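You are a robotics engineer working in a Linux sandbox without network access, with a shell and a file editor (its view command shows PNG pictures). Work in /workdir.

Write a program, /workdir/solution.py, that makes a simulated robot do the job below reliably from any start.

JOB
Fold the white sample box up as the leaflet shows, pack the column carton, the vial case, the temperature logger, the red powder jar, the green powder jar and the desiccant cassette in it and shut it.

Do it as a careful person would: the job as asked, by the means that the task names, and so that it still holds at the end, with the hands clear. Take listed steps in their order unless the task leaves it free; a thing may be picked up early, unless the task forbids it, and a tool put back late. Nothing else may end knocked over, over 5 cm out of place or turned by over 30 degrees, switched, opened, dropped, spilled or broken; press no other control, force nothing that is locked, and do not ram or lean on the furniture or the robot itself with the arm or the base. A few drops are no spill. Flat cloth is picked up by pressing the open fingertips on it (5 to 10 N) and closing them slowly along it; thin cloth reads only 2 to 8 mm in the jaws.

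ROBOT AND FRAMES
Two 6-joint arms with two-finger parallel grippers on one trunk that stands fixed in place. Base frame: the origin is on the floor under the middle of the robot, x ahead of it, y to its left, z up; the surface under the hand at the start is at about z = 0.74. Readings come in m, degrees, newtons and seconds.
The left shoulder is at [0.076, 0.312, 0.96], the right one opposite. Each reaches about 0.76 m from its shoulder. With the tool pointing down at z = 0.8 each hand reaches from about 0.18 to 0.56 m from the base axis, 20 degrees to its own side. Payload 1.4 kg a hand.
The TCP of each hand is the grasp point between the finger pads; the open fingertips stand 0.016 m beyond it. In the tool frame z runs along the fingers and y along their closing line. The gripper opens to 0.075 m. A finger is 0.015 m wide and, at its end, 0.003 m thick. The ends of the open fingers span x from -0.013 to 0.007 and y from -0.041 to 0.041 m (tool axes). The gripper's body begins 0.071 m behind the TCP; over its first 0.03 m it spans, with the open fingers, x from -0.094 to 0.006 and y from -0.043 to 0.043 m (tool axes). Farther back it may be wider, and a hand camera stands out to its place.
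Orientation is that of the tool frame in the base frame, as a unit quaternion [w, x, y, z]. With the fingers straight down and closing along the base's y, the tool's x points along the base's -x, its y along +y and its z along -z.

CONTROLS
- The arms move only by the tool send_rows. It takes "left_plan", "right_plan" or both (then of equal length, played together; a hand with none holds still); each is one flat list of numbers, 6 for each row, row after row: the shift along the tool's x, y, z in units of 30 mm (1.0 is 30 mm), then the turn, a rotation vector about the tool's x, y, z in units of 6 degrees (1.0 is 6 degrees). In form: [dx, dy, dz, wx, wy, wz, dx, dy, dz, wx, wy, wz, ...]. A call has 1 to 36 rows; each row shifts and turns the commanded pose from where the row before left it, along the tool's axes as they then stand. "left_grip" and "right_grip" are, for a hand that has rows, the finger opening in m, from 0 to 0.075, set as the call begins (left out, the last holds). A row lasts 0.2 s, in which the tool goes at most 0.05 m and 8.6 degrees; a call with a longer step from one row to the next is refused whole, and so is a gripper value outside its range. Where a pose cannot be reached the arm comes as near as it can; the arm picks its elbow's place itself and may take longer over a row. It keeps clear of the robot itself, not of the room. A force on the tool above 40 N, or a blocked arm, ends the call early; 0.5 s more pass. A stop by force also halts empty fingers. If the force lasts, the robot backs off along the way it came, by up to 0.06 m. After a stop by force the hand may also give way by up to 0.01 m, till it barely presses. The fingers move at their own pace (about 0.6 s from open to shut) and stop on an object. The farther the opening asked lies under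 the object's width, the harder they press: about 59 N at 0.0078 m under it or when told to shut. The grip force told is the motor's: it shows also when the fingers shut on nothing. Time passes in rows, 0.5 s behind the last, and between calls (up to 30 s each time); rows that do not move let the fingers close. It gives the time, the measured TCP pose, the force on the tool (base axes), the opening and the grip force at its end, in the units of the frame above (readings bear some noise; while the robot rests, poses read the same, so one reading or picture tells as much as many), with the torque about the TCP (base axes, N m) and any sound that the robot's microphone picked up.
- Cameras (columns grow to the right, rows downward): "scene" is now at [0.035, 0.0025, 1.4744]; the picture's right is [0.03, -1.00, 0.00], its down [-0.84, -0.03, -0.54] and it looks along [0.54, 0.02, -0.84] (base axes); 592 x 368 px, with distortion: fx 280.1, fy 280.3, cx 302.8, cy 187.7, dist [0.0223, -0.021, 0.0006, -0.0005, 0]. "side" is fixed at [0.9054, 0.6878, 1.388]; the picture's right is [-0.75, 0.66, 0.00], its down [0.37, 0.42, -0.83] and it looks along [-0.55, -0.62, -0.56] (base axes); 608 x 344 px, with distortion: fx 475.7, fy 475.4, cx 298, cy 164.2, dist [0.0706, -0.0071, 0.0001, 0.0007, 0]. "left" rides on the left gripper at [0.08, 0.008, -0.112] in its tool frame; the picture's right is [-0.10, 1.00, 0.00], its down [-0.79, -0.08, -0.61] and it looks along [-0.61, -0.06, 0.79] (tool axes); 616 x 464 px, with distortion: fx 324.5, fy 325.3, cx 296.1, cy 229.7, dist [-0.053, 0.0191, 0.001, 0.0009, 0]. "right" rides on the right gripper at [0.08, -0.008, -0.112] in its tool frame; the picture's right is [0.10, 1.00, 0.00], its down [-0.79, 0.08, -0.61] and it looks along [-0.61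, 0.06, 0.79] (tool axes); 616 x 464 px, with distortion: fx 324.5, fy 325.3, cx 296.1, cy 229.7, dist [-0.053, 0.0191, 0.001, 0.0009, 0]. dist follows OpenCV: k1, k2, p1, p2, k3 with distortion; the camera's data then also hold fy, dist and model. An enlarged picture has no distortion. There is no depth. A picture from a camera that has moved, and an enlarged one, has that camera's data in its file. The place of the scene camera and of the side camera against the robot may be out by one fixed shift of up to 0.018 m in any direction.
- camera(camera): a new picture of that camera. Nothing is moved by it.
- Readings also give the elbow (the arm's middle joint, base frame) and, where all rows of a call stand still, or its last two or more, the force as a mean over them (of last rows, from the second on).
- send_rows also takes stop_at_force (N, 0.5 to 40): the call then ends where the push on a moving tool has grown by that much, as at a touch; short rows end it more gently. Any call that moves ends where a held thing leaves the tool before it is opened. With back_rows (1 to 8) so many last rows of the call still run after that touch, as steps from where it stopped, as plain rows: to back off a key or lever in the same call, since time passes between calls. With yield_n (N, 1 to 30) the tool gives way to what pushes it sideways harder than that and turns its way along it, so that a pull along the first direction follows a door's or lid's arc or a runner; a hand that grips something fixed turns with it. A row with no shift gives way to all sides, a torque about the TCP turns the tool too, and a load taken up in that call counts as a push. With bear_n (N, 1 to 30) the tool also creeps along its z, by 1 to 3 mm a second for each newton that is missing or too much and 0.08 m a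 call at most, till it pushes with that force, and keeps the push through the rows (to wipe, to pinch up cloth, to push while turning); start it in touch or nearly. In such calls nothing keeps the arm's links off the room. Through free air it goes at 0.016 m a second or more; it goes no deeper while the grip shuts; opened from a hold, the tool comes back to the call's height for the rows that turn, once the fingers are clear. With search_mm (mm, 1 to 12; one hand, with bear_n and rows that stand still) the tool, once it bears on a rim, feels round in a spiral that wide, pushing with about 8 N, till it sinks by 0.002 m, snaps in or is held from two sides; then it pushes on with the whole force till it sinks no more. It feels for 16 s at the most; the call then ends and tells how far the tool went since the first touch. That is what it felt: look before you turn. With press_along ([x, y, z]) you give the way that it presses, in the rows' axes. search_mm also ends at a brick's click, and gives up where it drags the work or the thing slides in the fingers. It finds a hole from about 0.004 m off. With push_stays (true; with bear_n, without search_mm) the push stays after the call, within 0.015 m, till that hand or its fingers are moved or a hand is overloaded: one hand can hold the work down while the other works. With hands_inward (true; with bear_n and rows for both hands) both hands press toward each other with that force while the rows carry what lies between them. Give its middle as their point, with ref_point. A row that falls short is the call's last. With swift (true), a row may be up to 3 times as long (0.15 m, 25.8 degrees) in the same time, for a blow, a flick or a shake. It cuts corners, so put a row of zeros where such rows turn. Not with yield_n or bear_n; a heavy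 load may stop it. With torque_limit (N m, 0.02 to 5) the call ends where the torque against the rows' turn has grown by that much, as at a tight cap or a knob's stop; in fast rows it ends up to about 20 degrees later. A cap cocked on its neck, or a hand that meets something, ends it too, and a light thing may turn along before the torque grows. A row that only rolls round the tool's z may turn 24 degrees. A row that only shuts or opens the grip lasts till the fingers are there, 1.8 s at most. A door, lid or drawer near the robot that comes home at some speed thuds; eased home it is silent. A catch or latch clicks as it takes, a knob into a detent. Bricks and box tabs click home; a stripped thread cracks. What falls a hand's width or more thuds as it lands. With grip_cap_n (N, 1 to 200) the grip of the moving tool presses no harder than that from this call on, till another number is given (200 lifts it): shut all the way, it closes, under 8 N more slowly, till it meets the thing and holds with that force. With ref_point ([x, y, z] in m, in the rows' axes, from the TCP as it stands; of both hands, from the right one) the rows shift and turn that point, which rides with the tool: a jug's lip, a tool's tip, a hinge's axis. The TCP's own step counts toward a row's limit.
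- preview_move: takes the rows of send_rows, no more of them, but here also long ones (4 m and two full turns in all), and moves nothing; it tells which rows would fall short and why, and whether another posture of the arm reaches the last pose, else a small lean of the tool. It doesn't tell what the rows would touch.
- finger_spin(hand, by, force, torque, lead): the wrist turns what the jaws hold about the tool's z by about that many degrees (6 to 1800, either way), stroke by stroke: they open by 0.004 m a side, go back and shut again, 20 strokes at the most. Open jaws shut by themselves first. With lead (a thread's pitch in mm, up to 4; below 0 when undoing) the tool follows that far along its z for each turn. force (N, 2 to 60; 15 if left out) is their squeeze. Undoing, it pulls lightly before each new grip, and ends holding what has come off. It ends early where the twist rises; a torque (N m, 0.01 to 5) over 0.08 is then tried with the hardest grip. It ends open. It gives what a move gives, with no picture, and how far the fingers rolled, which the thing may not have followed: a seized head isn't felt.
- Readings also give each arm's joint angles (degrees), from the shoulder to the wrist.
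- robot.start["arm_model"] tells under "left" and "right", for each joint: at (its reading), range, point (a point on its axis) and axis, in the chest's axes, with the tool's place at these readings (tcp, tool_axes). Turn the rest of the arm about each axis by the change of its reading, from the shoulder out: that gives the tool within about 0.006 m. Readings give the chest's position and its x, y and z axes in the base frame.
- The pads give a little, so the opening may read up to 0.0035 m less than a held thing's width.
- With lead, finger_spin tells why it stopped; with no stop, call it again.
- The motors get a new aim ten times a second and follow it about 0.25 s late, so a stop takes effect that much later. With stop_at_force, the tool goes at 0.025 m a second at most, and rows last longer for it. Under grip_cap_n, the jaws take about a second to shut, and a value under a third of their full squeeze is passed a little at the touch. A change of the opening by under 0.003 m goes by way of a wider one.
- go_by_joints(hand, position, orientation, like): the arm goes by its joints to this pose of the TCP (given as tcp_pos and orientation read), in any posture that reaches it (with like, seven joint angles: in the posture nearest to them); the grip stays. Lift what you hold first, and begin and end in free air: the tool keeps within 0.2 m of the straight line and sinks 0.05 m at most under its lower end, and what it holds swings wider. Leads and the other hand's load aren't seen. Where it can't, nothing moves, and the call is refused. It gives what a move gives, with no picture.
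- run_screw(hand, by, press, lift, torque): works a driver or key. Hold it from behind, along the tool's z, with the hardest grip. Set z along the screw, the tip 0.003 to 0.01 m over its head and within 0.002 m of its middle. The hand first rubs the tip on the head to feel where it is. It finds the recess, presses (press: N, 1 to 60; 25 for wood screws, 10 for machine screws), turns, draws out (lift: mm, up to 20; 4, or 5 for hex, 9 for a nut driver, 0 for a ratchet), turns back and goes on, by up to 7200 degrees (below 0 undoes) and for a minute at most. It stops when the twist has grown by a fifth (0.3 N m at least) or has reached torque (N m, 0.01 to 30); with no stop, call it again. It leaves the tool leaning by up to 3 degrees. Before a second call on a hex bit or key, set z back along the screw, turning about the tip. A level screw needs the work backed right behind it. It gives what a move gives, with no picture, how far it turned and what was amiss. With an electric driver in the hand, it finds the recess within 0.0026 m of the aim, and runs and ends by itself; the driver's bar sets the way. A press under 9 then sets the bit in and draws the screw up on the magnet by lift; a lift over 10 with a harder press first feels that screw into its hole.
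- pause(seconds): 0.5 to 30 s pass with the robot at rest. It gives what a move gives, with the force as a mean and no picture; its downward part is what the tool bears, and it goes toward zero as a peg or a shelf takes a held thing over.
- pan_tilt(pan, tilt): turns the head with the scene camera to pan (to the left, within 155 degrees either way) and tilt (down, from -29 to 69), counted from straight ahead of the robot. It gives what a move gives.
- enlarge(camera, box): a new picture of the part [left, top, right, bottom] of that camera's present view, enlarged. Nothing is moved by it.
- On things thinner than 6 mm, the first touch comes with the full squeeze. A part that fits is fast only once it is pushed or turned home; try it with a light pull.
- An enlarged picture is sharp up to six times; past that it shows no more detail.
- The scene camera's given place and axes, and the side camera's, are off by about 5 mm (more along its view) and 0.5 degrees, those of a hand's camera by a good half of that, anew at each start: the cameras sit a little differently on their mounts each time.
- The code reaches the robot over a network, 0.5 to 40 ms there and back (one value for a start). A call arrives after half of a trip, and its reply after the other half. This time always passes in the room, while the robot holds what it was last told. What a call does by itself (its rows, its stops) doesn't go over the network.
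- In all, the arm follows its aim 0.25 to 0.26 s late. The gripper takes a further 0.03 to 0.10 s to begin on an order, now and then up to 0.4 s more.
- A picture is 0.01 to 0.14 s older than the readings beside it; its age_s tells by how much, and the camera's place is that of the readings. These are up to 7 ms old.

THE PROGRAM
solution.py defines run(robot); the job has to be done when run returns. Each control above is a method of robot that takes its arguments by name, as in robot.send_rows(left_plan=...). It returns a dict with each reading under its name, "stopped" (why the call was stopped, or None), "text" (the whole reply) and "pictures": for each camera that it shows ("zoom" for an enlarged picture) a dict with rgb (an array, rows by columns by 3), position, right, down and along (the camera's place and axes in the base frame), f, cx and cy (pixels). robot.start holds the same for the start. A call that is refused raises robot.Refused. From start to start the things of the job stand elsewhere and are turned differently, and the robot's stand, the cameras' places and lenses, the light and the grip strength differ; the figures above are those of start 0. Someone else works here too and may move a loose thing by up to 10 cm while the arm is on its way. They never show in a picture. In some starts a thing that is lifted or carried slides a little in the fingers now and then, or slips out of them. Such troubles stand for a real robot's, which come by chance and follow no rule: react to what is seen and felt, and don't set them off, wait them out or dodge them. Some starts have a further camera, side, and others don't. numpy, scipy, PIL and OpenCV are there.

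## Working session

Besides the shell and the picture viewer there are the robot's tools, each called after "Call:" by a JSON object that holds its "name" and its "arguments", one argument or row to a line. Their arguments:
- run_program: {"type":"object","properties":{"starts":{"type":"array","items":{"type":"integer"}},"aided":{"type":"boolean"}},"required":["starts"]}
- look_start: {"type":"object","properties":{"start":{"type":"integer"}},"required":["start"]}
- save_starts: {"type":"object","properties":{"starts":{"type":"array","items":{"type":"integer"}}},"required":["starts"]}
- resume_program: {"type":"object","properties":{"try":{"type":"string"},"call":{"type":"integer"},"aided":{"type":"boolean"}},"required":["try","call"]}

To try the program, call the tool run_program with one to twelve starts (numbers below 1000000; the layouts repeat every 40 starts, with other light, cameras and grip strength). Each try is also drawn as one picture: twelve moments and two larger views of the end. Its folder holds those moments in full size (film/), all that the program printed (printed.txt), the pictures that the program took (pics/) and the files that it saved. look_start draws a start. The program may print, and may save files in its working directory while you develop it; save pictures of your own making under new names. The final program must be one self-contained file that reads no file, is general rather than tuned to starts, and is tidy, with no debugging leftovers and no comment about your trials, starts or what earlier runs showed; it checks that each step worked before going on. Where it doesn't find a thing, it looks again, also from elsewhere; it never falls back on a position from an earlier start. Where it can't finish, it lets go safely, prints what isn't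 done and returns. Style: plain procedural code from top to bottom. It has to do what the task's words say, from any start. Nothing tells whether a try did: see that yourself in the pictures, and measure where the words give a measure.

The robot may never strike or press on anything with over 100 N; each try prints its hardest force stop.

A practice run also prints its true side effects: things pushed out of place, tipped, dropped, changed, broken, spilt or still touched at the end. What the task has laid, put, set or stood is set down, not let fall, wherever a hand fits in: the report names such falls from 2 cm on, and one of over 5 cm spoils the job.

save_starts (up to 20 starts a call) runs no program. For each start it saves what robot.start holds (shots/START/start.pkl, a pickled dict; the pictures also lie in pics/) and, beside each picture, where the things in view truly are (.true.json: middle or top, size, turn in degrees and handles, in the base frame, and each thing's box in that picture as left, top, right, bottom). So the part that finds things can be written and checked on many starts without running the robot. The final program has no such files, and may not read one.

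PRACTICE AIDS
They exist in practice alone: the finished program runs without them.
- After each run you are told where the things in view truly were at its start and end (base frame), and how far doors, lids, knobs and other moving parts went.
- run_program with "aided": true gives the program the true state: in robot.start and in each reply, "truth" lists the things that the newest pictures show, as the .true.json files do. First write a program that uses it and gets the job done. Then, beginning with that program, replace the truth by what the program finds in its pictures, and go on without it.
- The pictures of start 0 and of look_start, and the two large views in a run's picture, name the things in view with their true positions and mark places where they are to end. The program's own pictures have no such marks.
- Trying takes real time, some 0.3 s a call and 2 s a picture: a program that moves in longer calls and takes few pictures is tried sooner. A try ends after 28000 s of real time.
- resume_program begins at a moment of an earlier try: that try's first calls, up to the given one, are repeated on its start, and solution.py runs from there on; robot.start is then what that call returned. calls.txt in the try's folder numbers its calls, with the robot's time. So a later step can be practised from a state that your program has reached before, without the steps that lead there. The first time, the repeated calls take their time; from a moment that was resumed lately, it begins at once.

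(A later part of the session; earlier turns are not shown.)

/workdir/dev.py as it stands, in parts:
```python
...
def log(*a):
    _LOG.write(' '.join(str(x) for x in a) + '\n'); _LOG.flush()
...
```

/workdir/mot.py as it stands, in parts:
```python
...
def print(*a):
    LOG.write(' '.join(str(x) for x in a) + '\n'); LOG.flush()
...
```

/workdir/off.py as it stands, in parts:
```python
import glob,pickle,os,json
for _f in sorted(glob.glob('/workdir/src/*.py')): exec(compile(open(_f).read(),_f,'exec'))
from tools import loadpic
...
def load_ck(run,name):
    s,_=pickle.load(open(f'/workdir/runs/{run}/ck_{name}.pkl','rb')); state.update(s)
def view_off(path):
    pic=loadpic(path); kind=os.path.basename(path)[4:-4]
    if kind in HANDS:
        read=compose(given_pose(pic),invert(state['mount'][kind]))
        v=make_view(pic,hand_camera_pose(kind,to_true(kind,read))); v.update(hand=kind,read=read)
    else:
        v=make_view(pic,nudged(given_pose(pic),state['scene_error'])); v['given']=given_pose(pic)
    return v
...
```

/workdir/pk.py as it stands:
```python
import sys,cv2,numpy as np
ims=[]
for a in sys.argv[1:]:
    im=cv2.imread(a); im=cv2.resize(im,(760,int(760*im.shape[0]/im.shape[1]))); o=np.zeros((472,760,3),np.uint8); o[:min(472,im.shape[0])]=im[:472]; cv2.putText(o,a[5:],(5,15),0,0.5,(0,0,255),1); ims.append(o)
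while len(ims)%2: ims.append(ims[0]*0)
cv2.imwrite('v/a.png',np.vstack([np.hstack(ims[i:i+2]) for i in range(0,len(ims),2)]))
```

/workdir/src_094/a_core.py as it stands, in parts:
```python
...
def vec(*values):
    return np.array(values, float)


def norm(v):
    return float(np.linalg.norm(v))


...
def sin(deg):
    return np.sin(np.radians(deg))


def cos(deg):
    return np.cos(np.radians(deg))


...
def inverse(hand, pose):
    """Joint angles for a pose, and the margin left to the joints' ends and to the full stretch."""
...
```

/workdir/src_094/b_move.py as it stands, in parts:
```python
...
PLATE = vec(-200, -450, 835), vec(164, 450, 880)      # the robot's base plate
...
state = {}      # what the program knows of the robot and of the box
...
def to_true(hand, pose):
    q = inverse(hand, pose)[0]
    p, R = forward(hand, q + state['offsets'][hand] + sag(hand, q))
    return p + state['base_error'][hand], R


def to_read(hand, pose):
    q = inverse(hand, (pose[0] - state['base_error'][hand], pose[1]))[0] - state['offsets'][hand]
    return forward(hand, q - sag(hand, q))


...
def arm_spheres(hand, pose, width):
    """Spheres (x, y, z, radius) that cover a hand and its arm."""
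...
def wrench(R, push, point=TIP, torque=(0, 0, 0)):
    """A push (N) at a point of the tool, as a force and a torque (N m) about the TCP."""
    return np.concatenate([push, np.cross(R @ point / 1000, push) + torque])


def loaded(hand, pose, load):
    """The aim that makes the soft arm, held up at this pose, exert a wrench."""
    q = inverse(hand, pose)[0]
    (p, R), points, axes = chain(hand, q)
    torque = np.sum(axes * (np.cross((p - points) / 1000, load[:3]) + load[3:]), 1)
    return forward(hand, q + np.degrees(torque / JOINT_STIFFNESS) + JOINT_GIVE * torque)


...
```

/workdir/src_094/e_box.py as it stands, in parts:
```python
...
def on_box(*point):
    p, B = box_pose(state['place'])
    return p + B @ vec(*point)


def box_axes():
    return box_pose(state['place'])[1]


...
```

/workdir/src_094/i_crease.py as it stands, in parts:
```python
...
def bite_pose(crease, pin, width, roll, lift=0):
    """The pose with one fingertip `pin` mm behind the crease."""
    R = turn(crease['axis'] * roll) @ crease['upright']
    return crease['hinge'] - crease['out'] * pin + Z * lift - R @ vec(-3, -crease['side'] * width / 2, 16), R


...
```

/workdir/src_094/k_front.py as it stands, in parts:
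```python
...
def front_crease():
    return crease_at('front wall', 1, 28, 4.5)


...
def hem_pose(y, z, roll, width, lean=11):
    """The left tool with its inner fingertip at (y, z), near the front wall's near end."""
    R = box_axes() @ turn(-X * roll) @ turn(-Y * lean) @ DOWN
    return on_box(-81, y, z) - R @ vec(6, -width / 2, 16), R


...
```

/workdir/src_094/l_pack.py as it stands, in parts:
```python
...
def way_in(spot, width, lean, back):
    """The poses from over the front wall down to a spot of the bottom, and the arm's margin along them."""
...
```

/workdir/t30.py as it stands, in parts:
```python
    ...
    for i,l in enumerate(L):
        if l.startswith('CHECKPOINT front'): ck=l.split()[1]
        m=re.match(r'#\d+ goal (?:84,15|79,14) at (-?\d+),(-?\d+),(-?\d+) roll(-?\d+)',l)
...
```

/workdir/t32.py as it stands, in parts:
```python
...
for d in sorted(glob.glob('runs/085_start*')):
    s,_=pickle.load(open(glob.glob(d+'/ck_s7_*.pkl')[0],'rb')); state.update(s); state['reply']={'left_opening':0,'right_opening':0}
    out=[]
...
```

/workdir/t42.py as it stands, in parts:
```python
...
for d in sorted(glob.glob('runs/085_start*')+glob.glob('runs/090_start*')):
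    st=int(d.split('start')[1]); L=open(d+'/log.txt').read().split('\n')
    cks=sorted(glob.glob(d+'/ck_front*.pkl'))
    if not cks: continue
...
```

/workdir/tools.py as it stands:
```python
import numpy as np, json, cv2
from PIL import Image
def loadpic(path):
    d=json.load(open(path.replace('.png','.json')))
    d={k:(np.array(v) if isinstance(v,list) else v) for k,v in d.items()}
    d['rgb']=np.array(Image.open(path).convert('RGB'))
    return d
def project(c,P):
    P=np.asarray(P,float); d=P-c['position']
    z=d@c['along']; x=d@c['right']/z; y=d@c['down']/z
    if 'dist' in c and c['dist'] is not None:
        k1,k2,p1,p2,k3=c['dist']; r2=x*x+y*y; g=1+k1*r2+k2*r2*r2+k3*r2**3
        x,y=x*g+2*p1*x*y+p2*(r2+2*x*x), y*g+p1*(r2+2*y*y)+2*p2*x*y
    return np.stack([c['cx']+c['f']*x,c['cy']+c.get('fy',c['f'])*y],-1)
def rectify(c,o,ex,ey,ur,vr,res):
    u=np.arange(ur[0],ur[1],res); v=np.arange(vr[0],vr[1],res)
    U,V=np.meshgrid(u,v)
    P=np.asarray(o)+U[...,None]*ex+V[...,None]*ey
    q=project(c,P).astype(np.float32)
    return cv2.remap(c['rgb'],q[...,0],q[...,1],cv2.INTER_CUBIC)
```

View /workdir/v/a.png

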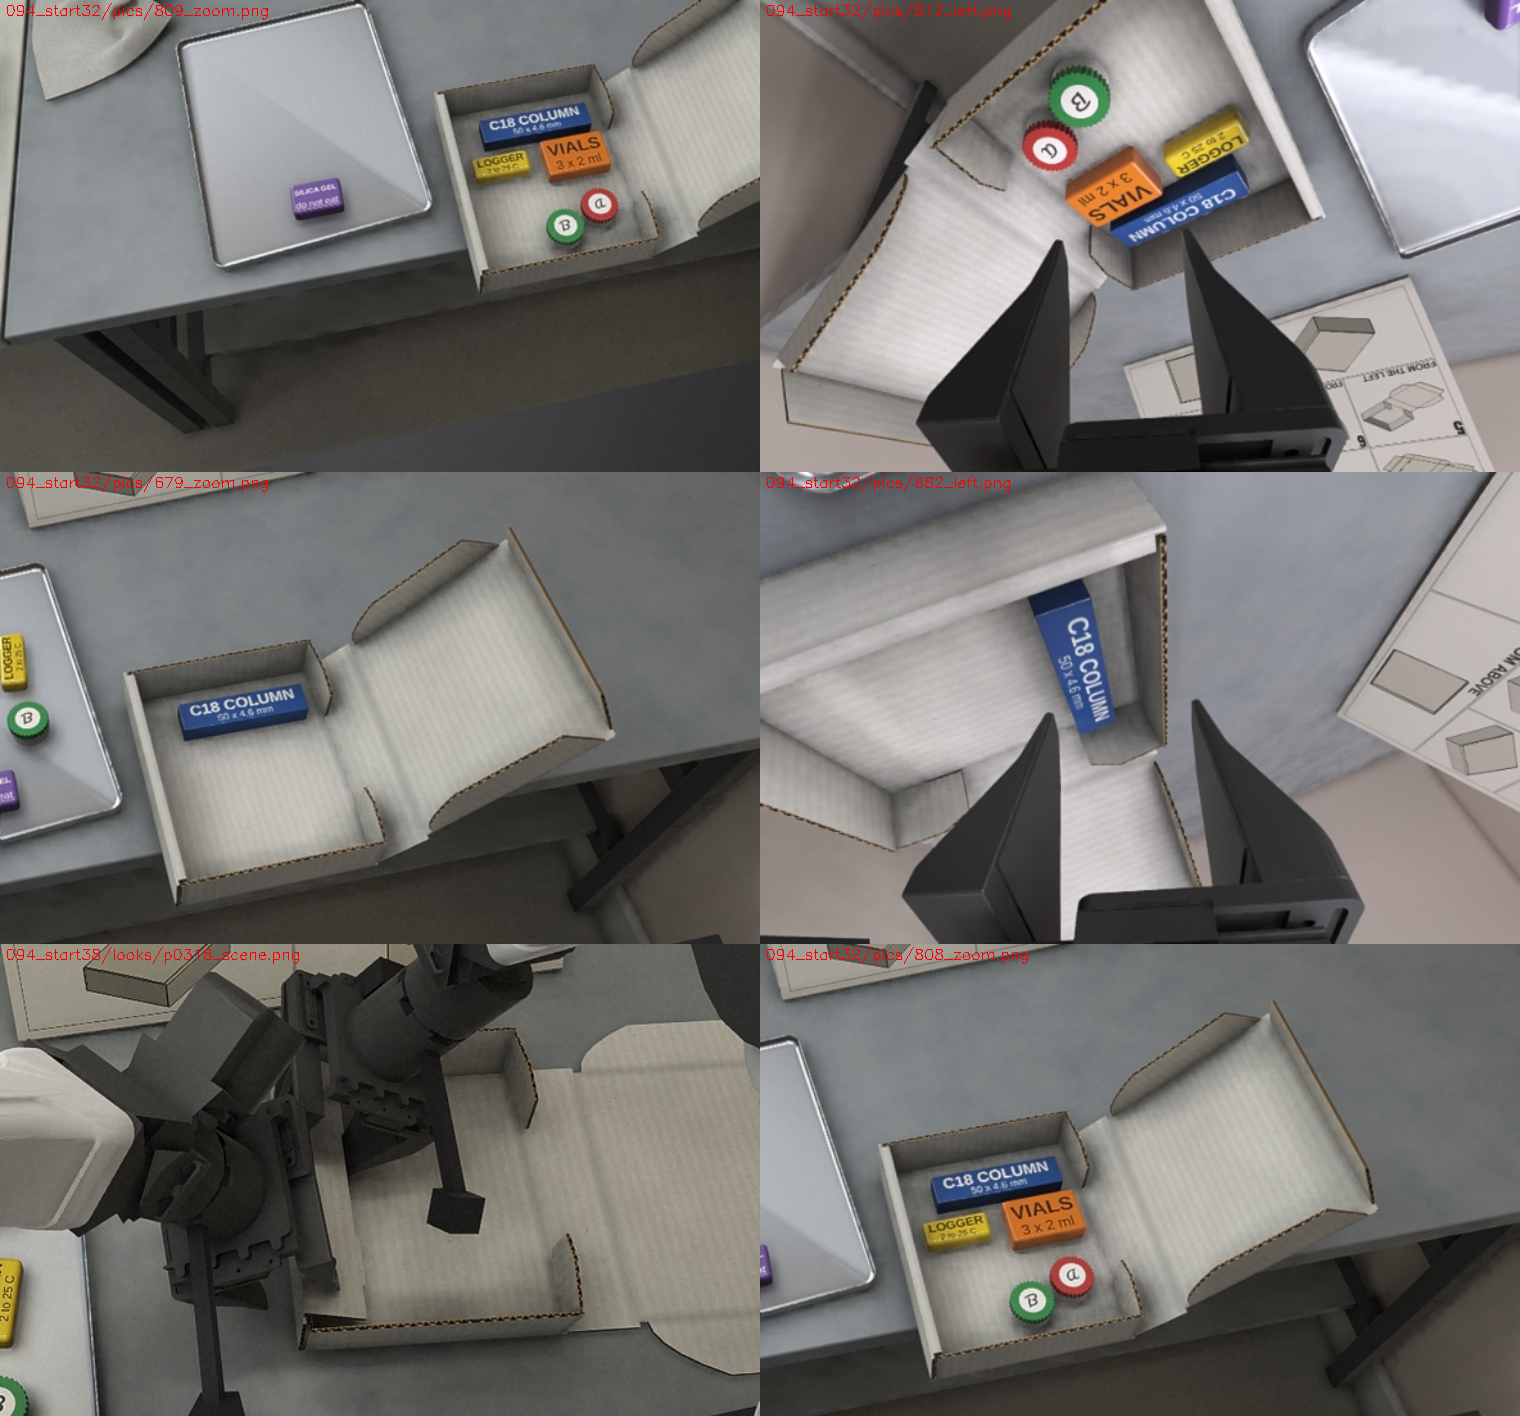

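```bash
cd /workdir && cat off.py; cat > t1.py <<'EOF'
import pickle, glob, re, numpy as np
exec(''.join(open(f).read() for f in sorted(glob.glob('src/*.py'))))
np.set_printoptions(suppress=True, linewidth=200, precision=1)
def load(p):
    s,_=pickle.load(open(p,'rb')); state.clear(); state.update(s)
    state['reply']={'left_opening':0.046,'right_opening':0.056}
for d in sorted(glob.glob('runs/09[04]_start*')):
    cks=sorted(glob.glob(d+'/ck_front*.pkl'))
    if not cks: continue
    load(cks[0]); L=open(d+'/log.txt').read()
    m=re.search(r'glance #\d+ \[\s*([-\d.]+)\s+([-\d.]+)\s+([-\d.]+)\]', L[L.index('CHECKPOINT front'):])
    state['place']=vec(*map(float,m.groups()))
    cr=front_crease()
    right=to_read('right',bite_pose(cr,36,56,31))
    y,z=89-32*cos(25),57-32*sin(25)
    pose=hem_pose(y,z,28,46); bent=loaded('left',pose,wrench(pose[1],box_axes()@vec(0,sin(25),-cos(25))*7,vec(6,-23,16)))
    rd=to_read('left',bent)
    own=arm_spheres('left',rd,46); th=arm_spheres('right',right,56)
    arms=cdist(own[:,:3],th[:,:3])-own[:,3:]-th[:,3]; i,j=np.unravel_index(arms.argmin(),arms.shape)
    links=arms[:,10:]; i2,j2=np.unravel_index(links.argmin(),links.shape)
    plate=np.linalg.norm(own[:,:3]-own[:,:3].clip(*PLATE),axis=1)-own[:,3]
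    print(d[5:],state['place'],'arms %.0f'%arms.min(),i,j,'links %.0f'%links.min(),i2,j2+10,'plate %.0f'%plate.min(),plate.argmin(),'cam',own[9,:3].round(),'pin', re.findall(r'upright True (d\S+ o\S+)',L)[:1], inverse('left',rd)[0].round())
EOF
python t1.py; ls runs/094_start32 | head -40 | tr '\n' ' '
```

```text
import glob,pickle,os,json
for _f in sorted(glob.glob('/workdir/src/*.py')): exec(compile(open(_f).read(),_f,'exec'))
from tools import loadpic
from PIL import Image
np.set_printoptions(suppress=True,linewidth=200,precision=1)
class _R: pass
def begin_off(start):
    r=_R(); r.start=pickle.load(open(f'/workdir/shots/{start}/start.pkl','rb')); begin(r)
def load_ck(run,name):
    s,_=pickle.load(open(f'/workdir/runs/{run}/ck_{name}.pkl','rb')); state.update(s)
def view_off(path):
    pic=loadpic(path); kind=os.path.basename(path)[4:-4]
    if kind in HANDS:
        read=compose(given_pose(pic),invert(state['mount'][kind]))
        v=make_view(pic,hand_camera_pose(kind,to_true(kind,read))); v.update(hand=kind,read=read)
    else:
        v=make_view(pic,nudged(given_pose(pic),state['scene_error'])); v['given']=given_pose(pic)
    return v
def dots(im,px,col,r=1):
    for q in np.clip(px,-999,9999): cv2.circle(im,(int(round(q[0])),int(round(q[1]))),r,col,-1)
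def grid(ims,cols,path='/workdir/v/a.png',sc=1):
    h=max(i.shape[0] for i in ims); w=max(i.shape[1] for i in ims)
    W=np.zeros((h*((len(ims)+cols-1)//cols),w*cols,3),np.uint8)
    for k,i in enumerate(ims): W[(k//cols)*h:(k//cols)*h+i.shape[0],(k%cols)*w:(k%cols)*w+i.shape[1]]=i
    if sc!=1: W=cv2.resize(W,None,fx=sc,fy=sc,interpolation=cv2.INTER_AREA)
    Image.fromarray(W).save(path)
090_start20 [ 419. -178.   -9.] arms 52 2 5 links 108 23 21 plate 60 9 cam [248.  -2. 847.] pin ['d41.7 o60.2'] [ 44.  44. 100.  16.  81.  40.]
090_start21 [ 369. -202.   -8.] arms 49 2 5 links 98 23 21 plate 15 9 cam [203. -17. 853.] pin ['d38.9 o58.0'] [ 50.  42. 104.  17.  81.  46.]
090_start22 [ 368. -229.   -8.] arms 55 2 5 links 111 23 21 plate 8 9 cam [196. -54. 851.] pin ['d38.4 o58.1'] [ 53.  45. 100.  15.  82.  53.]
090_start23 [ 382. -204.  -16.] arms 50 2 5 links 103 23 21 plate 46 9 cam [234. -16. 848.] pin ['d38.5 o57.0'] [48. 46. 96. 20. 81. 38.]
090_start24 [ 382. -230.   -8.] arms 53 2 5 links 101 23 21 plate 17 9 cam [205. -51. 846.] pin ['d36.6 o56.9'] [53. 46. 98. 16. 83. 48.]
090_start25 [ 379. -202.  -17.] arms 45 2 5 links 104 23 22 plate 51 9 cam [239.  -8. 851.] pin ['d36.1 o55.7'] [47. 47. 95. 22. 79. 37.]
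090_start27 [ 369. -231.   -9.] arms 53 2 5 links 110 23 21 plate 13 9 cam [201. -48. 849.] pin ['d38.5 o57.6'] [53. 46. 98. 18. 82. 50.]
090_start28 [ 366. -232.  -16.] arms 57 2 9 links 117 23 21 plate 27 9 cam [215. -32. 851.] pin ['d38.1 o57.4'] [51. 46. 97. 17. 78. 40.]
090_start29 [ 370. -205.   -9.] arms 47 2 5 links 105 23 21 plate 21 9 cam [209. -19. 852.] pin ['d36.4 o56.0'] [ 50.  44. 102.  18.  81.  45.]
090_start30 [ 361. -229.  -16.] arms 49 2 5 links 105 23 21 plate 35 9 cam [223. -25. 853.] pin ['d38.0 o57.0'] [50. 48. 94. 22. 78. 38.]
090_start31 [ 369. -232.   -9.] arms 49 2 5 links 105 23 21 plate 18 9 cam [206. -43. 852.] pin ['d34.2 o54.3'] [52. 46. 97. 19. 80. 48.]
094_start32 [ 440. -205.   -1.] arms 49 2 5 links 105 23 21 plate 67 9 cam [255. -42. 846.] pin ['d35.4 o55.6'] [46. 50. 90. 24. 84. 49.]
094_start33 [ 364. -233.  -17.] arms 39 2 5 links 93 23 22 plate 38 9 cam [226. -31. 849.] pin ['d35.1 o55.0'] [51. 49. 91. 23. 79. 36.]
094_start34 [ 379. -204.  -16.] arms 39 2 5 links 104 23 22 plate 48 9 cam [236.  -9. 849.] pin ['d40.9 o58.5'] [47. 47. 96. 21. 78. 36.]
094_start35 [ 372. -202.   -9.] arms 51 2 5 links 112 23 22 plate 29 9 cam [217. -17. 855.] pin ['d35.0 o54.4'] [ 47.  45. 101.  20.  79.  48.]
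094_start36 [ 374. -232.   -8.] arms 52 2 5 links 104 23 21 plate 17 9 cam [205. -44. 849.] pin ['d37.2 o56.3'] [53. 46. 97. 18. 81. 45.]
094_start37 [ 367. -204.   -9.] arms 51 2 5 links 111 23 21 plate 16 9 cam [204. -19. 852.] pin ['d38.8 o57.4'] [ 50.  43. 103.  17.  81.  47.]
094_start38 [ 371. -230.   -8.] arms 57 2 7 links 103 23 21 plate 0 9 cam [188. -59. 850.] pin ['d35.8 o55.6'] [ 55.  43. 101.  12.  85.  50.]
094_start39 [ 371. -198.   -7.] arms 53 2 5 links 104 23 21 plate 9 9 cam [197. -23. 853.] pin ['d34.6 o53.9'] [ 50.  41. 107.  13.  82.  50.]
094_start40 [ 373. -235.  -18.] arms 46 2 5 links 99 23 21 plate 46 9 cam [234. -35. 843.] pin ['d33.9 o53.1'] [50. 50. 90. 21. 79. 36.]
094_start41 [ 373. -213.   -7.] arms 52 2 5 links 104 23 21 plate 13 9 cam [201. -33. 852.] pin ['d36.7 o56.3'] [ 51.  43. 103.  16.  81.  49.]
094_start42 [ 368. -200.   -8.] arms 49 2 5 links 109 23 21 plate 17 9 cam [205. -18. 853.] pin ['d36.5 o55.8'] [ 49.  43. 104.  18.  82.  47.]
094_start43 [ 358. -228.  -16.] arms 56 2 5 links 111 23 21 plate 28 9 cam [216. -31. 852.] pin ['d34.8 o55.9'] [51. 47. 95. 21. 80. 42.]
calls.txt ck_front343.pkl ck_front388.pkl ck_s1_34.pkl ck_s2_181.pkl ck_s3_265.pkl ck_s4_437.pkl ck_s5_575.pkl ck_s6_601.pkl ck_trouble745.pkl ck_trouble755.pkl film film.png log.txt looks pics printed.txt solution.py 
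```

```bash
cd /workdir && cat src/f_look.py | sed -n '/^def look/,$p'; cat src/m_lid.py
```

```text
def look(*names, expected=None):
    """Clear the view and measure the box's place and the angles of the named creases."""
    park(*HANDS)
    place = state['place'] if expected is None else expected
    fits = []
    for reach, twist in ((32, 6), (140, 36)):
        view = box_view(place, reach, names)
        fits.append(fit_box(view, match_box(view, place, names, reach, twist), names))
        if fits[0][2] > 0.8 * state['share']:
            break
        if not names and 25 < state['angles']['back wall'] + state['angles']['lid'] < 140:
            return look(*LID, expected=expected)
    found, angles, share = max(fits, key=lambda fit: fit[2])
    if share < 0.06:
        raise Trouble('the box was lost from view')
    if norm((found - fits[0][0]) * vec(1, 1, 3)) > 6:
        state.update(place=found, share=0)
        return look(*names)
    found, angles, share = fits[0]
    state.update(place=found, angles=angles, share=share)


def glance(*names):
    """Measure the box's place past the hands, leaving out the panels that the named creases move."""
    view = box_view(state['place'], 20)
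    sharp = slopes(view, 0.8)
    rough = match_box(view, state['place'], names, 20, 4.5)
    state['place'], _ = climb(lambda place: evidence(view, sharp, box_edges(view, place, state['angles'], moved_by(names)))[0], rough, (2, 2, 0.6))


# ---------------------------------------------------------------- the back wall and the lid

def flap_pose(back, lid, height):
    """The right tool astride the lid's flap, with the back wall and the lid at the given angles."""
    p, R = panel_pose('lid flap', angles={**state['angles'], 'back wall': back, 'lid': lid})
    axes = R @ turn(X * 90) @ turn(-Y * 12) @ DOWN
    return p + R @ (PANELS['lid flap'][1] - Y * height) - axes @ TIP, axes


def sweep_pose(back, lid, reach=24):
    """The closed right jaws behind the lid's top end, `reach` mm past it."""
    p, R = panel_pose('lid', angles={'back wall': back, 'lid': lid})
    roll = np.interp(back + lid, (45, 100, 150), (45, 20, 10))
    axes = box_axes() @ turn(X * roll) @ turn(-Y * np.interp(back + lid, (30, 80, 130, 165), (10, 25, 25, 10))) @ DOWN
    down = box_axes() @ turn(X * min(roll - 13, 90 - back - lid)) @ -Z
    return p + R @ vec(0, -297.4, 0) + down * reach - axes @ vec(0, 3, 16), axes


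def behind_lid_pose(back, lid, up=0):
    p, R = sweep_pose(back, lid)
    return eased('right', (p + box_axes() @ vec(0, -28, up), R))


def lid_top_pose(lid, along, back=90):
    """The closed right fingertips on the lid, `along` mm from its hinge."""
    p, R = panel_pose('lid', angles={'back wall': back, 'lid': lid})
    axes = box_axes() @ turn(X * np.interp(back + lid, (90, 135), (45, 25))) @ turn(-Y * 10) @ DOWN
    return p + R @ vec(0, -135.1 - along, -1) - axes @ TIP, axes


def left_tips_pose(x, y, z, roll):
    """The closed left fingertips at a point of the box, with the hand leaning toward the tray."""
    R = box_axes() @ turn(-X * roll) @ DOWN
    return on_box(x, y, z) - R @ TIP, R


def tuck_pose(lid, flap, along):
    """The closed left fingertips on the flap's outer face."""
    p, R = panel_pose('lid flap', angles={'back wall': 90, 'lid': lid, 'lid flap': flap})
    return left_tips_pose(*box_axes().T @ (p + R @ vec(0, -297.4 - along, -1) - on_box(0, 0, 0)), 52)


def lid_room():
    right = [sweep_pose(*step) for step in ((55, 12), (90, 15), (90, 30))] + [behind_lid_pose(40, 0), lid_top_pose(45, 130), lid_top_pose(90, 110)]
    if state['angles']['back wall'] < 25:
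        right += [flap_pose(0, 0, 90), flap_pose(0, 0, 16), flap_pose(40, 14, 16), behind_lid_pose(14, 0)]
    left = left_tips_pose(-20, -10, 3, 35), left_tips_pose(0, 91, 42, 58), left_tips_pose(0, 160, 110, 58), tuck_pose(71, 102, 31)
    margins = (lambda: on_table(on_box(-50, -10, 0)), lambda: room('left', left, 10, park_pose('right')),
               lambda: room('right', right, 10, park_pose('left')) + 4, packing_room, lambda: 4 * (firmest('left', left[0], 14) - 9.5))
    return least(margin() for margin in margins)


def sweep(steps, push=1.6, **options):
    pushes = [box_axes() @ vec(0, sin(back + lid), cos(back + lid)) * push for back, lid in steps]
    return glide('right', [sweep_pose(*step) for step in steps], pushes, step=10, swivel=5, **options)


def get_behind_lid(back, lid):
    return (swing('right', behind_lid_pose(back, lid, 70), grip=0, grip_cap_n=20)
            and glide('right', [behind_lid_pose(back, lid), sweep_pose(back, lid)], step=15, swivel=7, rest=0))


def leave_lid():
    """Draw the right hand back from behind the lid."""
    p, R = where('right')
    glide('right', [eased('right', (p + box_axes() @ vec(0, -45, 15), R))], step=25, rest=0)
    regain('right')


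def raise_lid():
    """The left fingertips hold the bottom down while the right hand lifts the lid by its flap and then pushes it up from behind."""
    for attempt in range(5):
        make_room(lid_room)
        on = left_tips_pose(-20, -10, CARD, 35)
        back, lid = state['angles']['back wall'], state['angles']['lid']
        ready = (swing('left', raised(on, 90), grip=0, grip_cap_n=20)
                 and glide('left', [raised(on, 8), on, on], [np.zeros(3), np.zeros(3), -Z * firmest('left', on, 14) * 0.9 ** attempt], step=12))
        if ready and back + lid < 11:
            ready = (swing('right', flap_pose(back, lid, 90), grip=40, grip_cap_n=200) and arrive('right', flap_pose(back, lid, 16), step=20, within=2)
                     and set_grip('right', 0, rows=4, grip_cap_n=25) and opening('right') > 1)
            steps = (8, 8), (22, 14), (45, 14)
            ready = (ready and glide('right', [flap_pose(*step, 16) for step in steps],
                                     [box_axes() @ vec(0, sin(step[0]), cos(step[0])) * 1.5 for step in steps], step=10, rest=12)
                     and glide('right', [flap_pose(24, 3, 16)], step=12, rest=0))
            p, R = where('right')
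            glide('right', [(p, R), (p, R), (p - R[:, 2] * 45, R), (p - R[:, 2] * 45 + Z * 30, R)], step=12, grip=45, grip_cap_n=200, rest=0)
            back, lid = 14, 0
        if ready and get_behind_lid(back, lid):
            if sweep([step for step in ((22, 6), (35, 12), (55, 14), (75, 14), (90, 17)) if step[0] > back], rest=20):
                sweep([(75, 14), (50, 6), (40, 0)], 0, rest=0)
            leave_lid()
        lift_off('left', 95)
        look(*LID)
        if state['angles']['back wall'] > 28:
            return
    raise Trouble('the lid would not stay up')


def stand_back_wall(back, lid):
    """Push the back wall upright by the lid. A lid that is already bent is pushed near its hinge, or its wings would land on the ears."""
    if lid < 22:
        steps = [step for step in ((60, 14), (78, 14), (90, 16)) if sum(step) > back + lid + 4]
        return get_behind_lid(back, lid) and sweep(steps + [(90, 30)], rest=0)
    steps = (lid, 16, back, 0), (lid + 3, 16, (back + 90) / 2, 2), (lid + 6, 16, 90, 3.5), (lid + 6, 16, 90, 3.5), (min(lid + 14, 64), 60, 90, 2)
    poses = [lid_top_pose(*step[:3]) for step in steps]
    pushes = [box_axes() @ vec(0, sin(back + lid), cos(back + lid)) * push for lid, _, back, push in steps]
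    behind = poses[0][0] - box_axes() @ Y * 30, poses[0][1]
    return (swing('right', raised(behind, 70), grip=0, grip_cap_n=20) and arrive('right', behind, step=20, within=2)
            and glide('right', poses, pushes, step=5))


def lower_lid(hold):
    """Bring the lid down to just above the front wall, with the left fingertips keeping the box from sliding."""
    bent = state['angles']['lid']
    if not (swing('left', left_tips_pose(0, 130, 100, 58), grip=0, grip_cap_n=20)
            and arrive('left', left_tips_pose(0, 110, 42, 58), left_tips_pose(0, 91, 42, 58), step=15, within=2)
            and stand_back_wall(state['angles']['back wall'], bent)):
        return False
    for lid, along in [step for step in ((45, 130), (58, 118)) if step[0] > bent + 14] + [(70, hold)]:
        if lid == 70 and not glide('left', [left_tips_pose(0, 135, 50, 58), left_tips_pose(0, 135, 100, 58)], step=15, rest=0):
            return False
        pose = lid_top_pose(lid, along)
        if not glide('right', [pose], box_axes() @ vec(0, cos(lid), -sin(lid)) * 1.2, step=8, rest=2) or where('right')[0][2] > pose[0][2] + 9:
            return False
    return True


def tuck_flap(hold):
    """Push the flap in behind the front wall while the lid comes down. The right fingertips, `hold` mm from the hinge, brace the box."""
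    start = min(state['angles']['lid flap'], 80)
    if not arrive('left', tuck_pose(71, start - 25, 34), step=15, within=2):
        return False
    push, spring = 1, box_axes() @ vec(0, cos(70), -sin(70)) * 132 / hold
    for flap in (start - 5, 90, 114, 114, 114):
        pose, way = tuck_pose(71, flap, 35), box_axes() @ vec(0, cos(70 + flap), -sin(70 + flap))
        if not glide_both({'right': [lid_top_pose(70, hold)], 'left': [pose]}, {'right': spring + box_axes() @ Y * 0.4 * (push - 1), 'left': way * push}):
            return False
        short = (fingertips(pose) - fingertips(where('left'))) @ way
        if flap > 100 and short < 1.5:
            break
        push += 2 if flap < 100 else min(0.5 + 0.3 * short, 2)
    goal, last = lid_top_pose(80, hold), tuck_pose(76, 110, 31)
    down, near = 330 / hold, goal[0][2] + hold / 18
    going = glide_both({'right': [goal], 'left': [last]}, {'right': box_axes() @ vec(0, 0.3 * push, -down), 'left': box_axes() @ -Y * push})
    # If the box has slid away, the flap's edge stands on the wall top; the fingertips then go down to that edge and push it off.
    reached = (fingertips(where('left')) - on_box(0, 0, 0)) @ box_axes()[:, 1]
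    for farther, push in ((-6, 0), (2, 4), (8, 5), (14, 6), (20, 7)):
        if not going or where('right')[0][2] < near:
            break
        last = left_tips_pose(0, reached - farther, 58, 52)
        going = glide_both({'right': [goal], 'left': [last]}, {'right': box_axes() @ vec(0, 0.3 * push, -down), 'left': box_axes() @ -Y * push}, rest=3)
    return going and where('right')[0][2] < near and fingertips(where('left'))[2] < fingertips(last)[2] + 11


def lid_shut():
    """Look at the lid, which is open if anything in the box shows."""
    park(*HANDS)
    view = box_view(state['place'], 60)
    if any(found and norm(found['foot'] - on_box(0, 0, 0)) < 130 for found in (find_thing(name, view) for name in GOODS)):
        look(*LID)
        return False
    look(*LID, 'lid flap')
    angles = state['angles']
    return angles['back wall'] > 82 and angles['back wall'] + angles['lid'] > 175.5 and angles['lid flap'] > 70


def shut_lid():
    for hold in (110, 75, 60, 75):
        make_room(lid_room, 0)
        tucked = state['angles']['back wall'] + state['angles']['lid'] > 166 and state['angles']['lid flap'] > 70
        if tucked:
            hold = 110
            tucked = swing('right', raised(lid_top_pose(80, hold), 50), grip=0, grip_cap_n=20)
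        else:
            tucked = lower_lid(hold) and tuck_flap(hold)
            if not tucked:
                glide('right', [where('right')], rest=0)
            p, R = where('left')
            glide('left', [(p + box_axes() @ vec(0, 30, 15), R), (p + box_axes() @ vec(0, 110, 70), R)], step=20, rest=0)
        if tucked and glide('right', [lid_top_pose(91, hold)], -Z * 6, rest=2) and glide('right', [lid_top_pose(91, hold)], -Z * 11, rest=30):
            lift_off('right', 70)
        else:
            glide('right', [lid_top_pose(45, 130), sweep_pose(90, 16), sweep_pose(60, 14), sweep_pose(40, 8)], step=15, swivel=7, rest=0)
            leave_lid()
        if lid_shut():
            return
    raise Trouble('the lid would not stay shut')
```

```bash
cd /workdir; cat > t2.py <<'EOF'
from off import *
import off
load_ck('094_start32','s6_601'); state['reply']={'left_opening':0.028,'right_opening':0.0}
print(state['place'], state['table edge'], state['offsets'], state['base_error'])
for nm,spot,w,lean,back in (('col',(67,-8),28,18,17.4),('vial',(15,-41),42,26,4.8),('log',(20,31),24,26,6.8),('red',(-44,-52),36,26,0),('green',(-60,-7),36,26,0)):
    poses,m=way_in(spot,w,lean,back)
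    print(nm,'m %.0f'%m)
    for p in poses:
        q,f=inverse('left',to_read('left',p)); sp=arm_spheres('left',p,w); B=box_axes(); loc=(sp[:,:3]-on_box(0,0,0))@B
        print('   ',q.round(),'%.0f'%f,'body',loc[2].round(),loc[6].round(),'wrist',loc[8].round(),'j5',loc[-1].round())
import json
for n in (660,664,672,682,690,702,709,716):
    for f in glob.glob(f'runs/094_start32/pics/{n}_left.png'):
        v=view_off(f); p,R=to_true('left',v['read']); print(n,((p-on_box(0,0,0))@box_axes()).round(),inverse('left',v['read'])[0].round())
EOF
python t2.py; sed -n '688,720p' runs/094_start32/calls.txt | tr '\n' ';'; python pk.py runs/094_start32/pics/672_left.png runs/094_start32/pics/690_left.png runs/094_start32/pics/661_zoom.png runs/094_start32/pics/699_zoom.png
```

```text
[ 402.  -175.     0.3] 348.0 {'left': array([-0.2, -0.2,  0. , -0.7, -0.6,  0.6]), 'right': array([-0.1, -1.1,  1. , -1.2,  0.8,  1.6])} {'left': array([-3.2,  2.9, -1.5]), 'right': array([-2.2,  0.5,  0.7])}
col m -30
    [ 50.  78.  14.  67.  88. -42.] 0 body [  8.   2. 181.] [ 49.   2. 190.] wrist [ 21.  40. 222.] j5 [ 46.  12. 276.]
    [ 51.  82.  14.  63.  88. -41.] 0 body [  9.  -6. 143.] [ 50.  -6. 152.] wrist [ 21.  32. 184.] j5 [ 46.   4. 238.]
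    [ 51.  85.  14.  60.  88. -41.] 0 body [ 10.  -8. 116.] [ 51.  -8. 125.] wrist [ 23.  30. 158.] j5 [ 48.   1. 212.]
vial m -8
    [ 53.  62.  44.  46.  84. -38.] 18 body [-29. -15. 192.] [ 14. -15. 201.] wrist [-15.  28. 228.] j5 [  7.   5. 286.]
    [ 56.  82.  14.  56.  85. -36.] 0 body [-31. -53. 152.] [ 12. -53. 161.] wrist [-16. -10. 188.] j5 [  4. -35. 246.]
    [ 56.  85.  14.  53.  85. -36.] 0 body [-30. -56. 124.] [ 13. -56. 133.] wrist [-15. -13. 160.] j5 [  5. -37. 218.]
log m 24
    [ 49.  60.  49.  47.  78. -40.] 25 body [-12.  18. 193.] [ 29.  18. 197.] wrist [  5.  61. 227.] j5 [ 34.  39. 282.]
    [ 49.  62.  54.  40.  78. -40.] 32 body [-12.  18. 153.] [ 29.  18. 157.] wrist [  5.  61. 187.] j5 [ 34.  39. 242.]
    [ 49.  64.  56.  36.  78. -40.] 35 body [-12.  18. 125.] [ 29.  18. 129.] wrist [  5.  61. 159.] j5 [ 34.  39. 214.]
red m -3
    [ 57.  56.  56.  43.  82. -32.] 34 body [-76. -20. 193.] [-35. -20. 198.] wrist [-59.  23. 228.] j5 [-36.  -3. 284.]
    [ 60.  82.  14.  59.  83. -30.] 0 body [-76. -72. 153.] [-35. -72. 158.] wrist [-59. -29. 188.] j5 [-38. -56. 244.]
    [ 60.  83.  18.  54.  83. -30.] 0 body [-76. -72. 125.] [-35. -72. 130.] wrist [-59. -29. 160.] j5 [-38. -56. 216.]
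green m 29
    [ 57.  58.  53.  47.  77. -31.] 29 body [-81. -20. 194.] [-39. -20. 194.] wrist [-60.  23. 226.] j5 [-33.  -4. 280.]
    [ 58.  62.  54.  42.  77. -30.] 31 body [-81. -27. 154.] [-39. -27. 154.] wrist [-60.  16. 186.] j5 [-33. -11. 240.]
    [ 58.  65.  56.  38.  77. -30.] 34 body [-81. -27. 126.] [-39. -27. 126.] wrist [-60.  16. 158.] j5 [-33. -11. 212.]
664 [219. 311. 104.] [ 16.  57.  54.  42.  74. -67.]
672 [61. 30. 84.] [ 48.  75.  22.  57.  82. -43.]
682 [ 65.  54. 106.] [ 48.  56.  56.  36.  85. -46.]
690 [57. 32. 73.] [ 49.  76.  22.  57.  83. -43.]
702 [ 64.  58. 103.] [ 46.  60.  46.  46.  81. -45.]
709 [ 66.  57. 104.] [ 46.  61.  45.  47.  81. -45.]
716 [160. 321.  96.] [ 14.  63.  40.  71.  66. -77.]
688 1430.2 s camera;689 1432.5 s send_rows;690 1435.4 s send_rows;691 1436.7 s send_rows;692 1437.6 s send_rows;693 1440.2 s send_rows;694 1442.1 s send_rows;695 1443.9 s send_rows;696 1445.2 s send_rows;697 1446.8 s send_rows;698 1451.5 s send_rows;699 1451.5 s enlarge;700 1452.0 s enlarge;701 1457.9 s send_rows;702 1457.9 s camera;703 1460.4 s send_rows;704 1461.7 s send_rows;705 1466.4 s send_rows;706 1466.4 s enlarge;707 1467.0 s enlarge;708 1472.7 s send_rows;709 1472.7 s camera;710 1475.2 s send_rows;711 1476.7 s send_rows;712 1481.5 s send_rows;713 1481.5 s enlarge;714 1482.1 s enlarge;715 1487.9 s send_rows;716 1487.9 s camera;717 1490.4 s send_rows;718 1491.8 s send_rows;719 1496.5 s send_rows;720 1496.5 s enlarge;
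```

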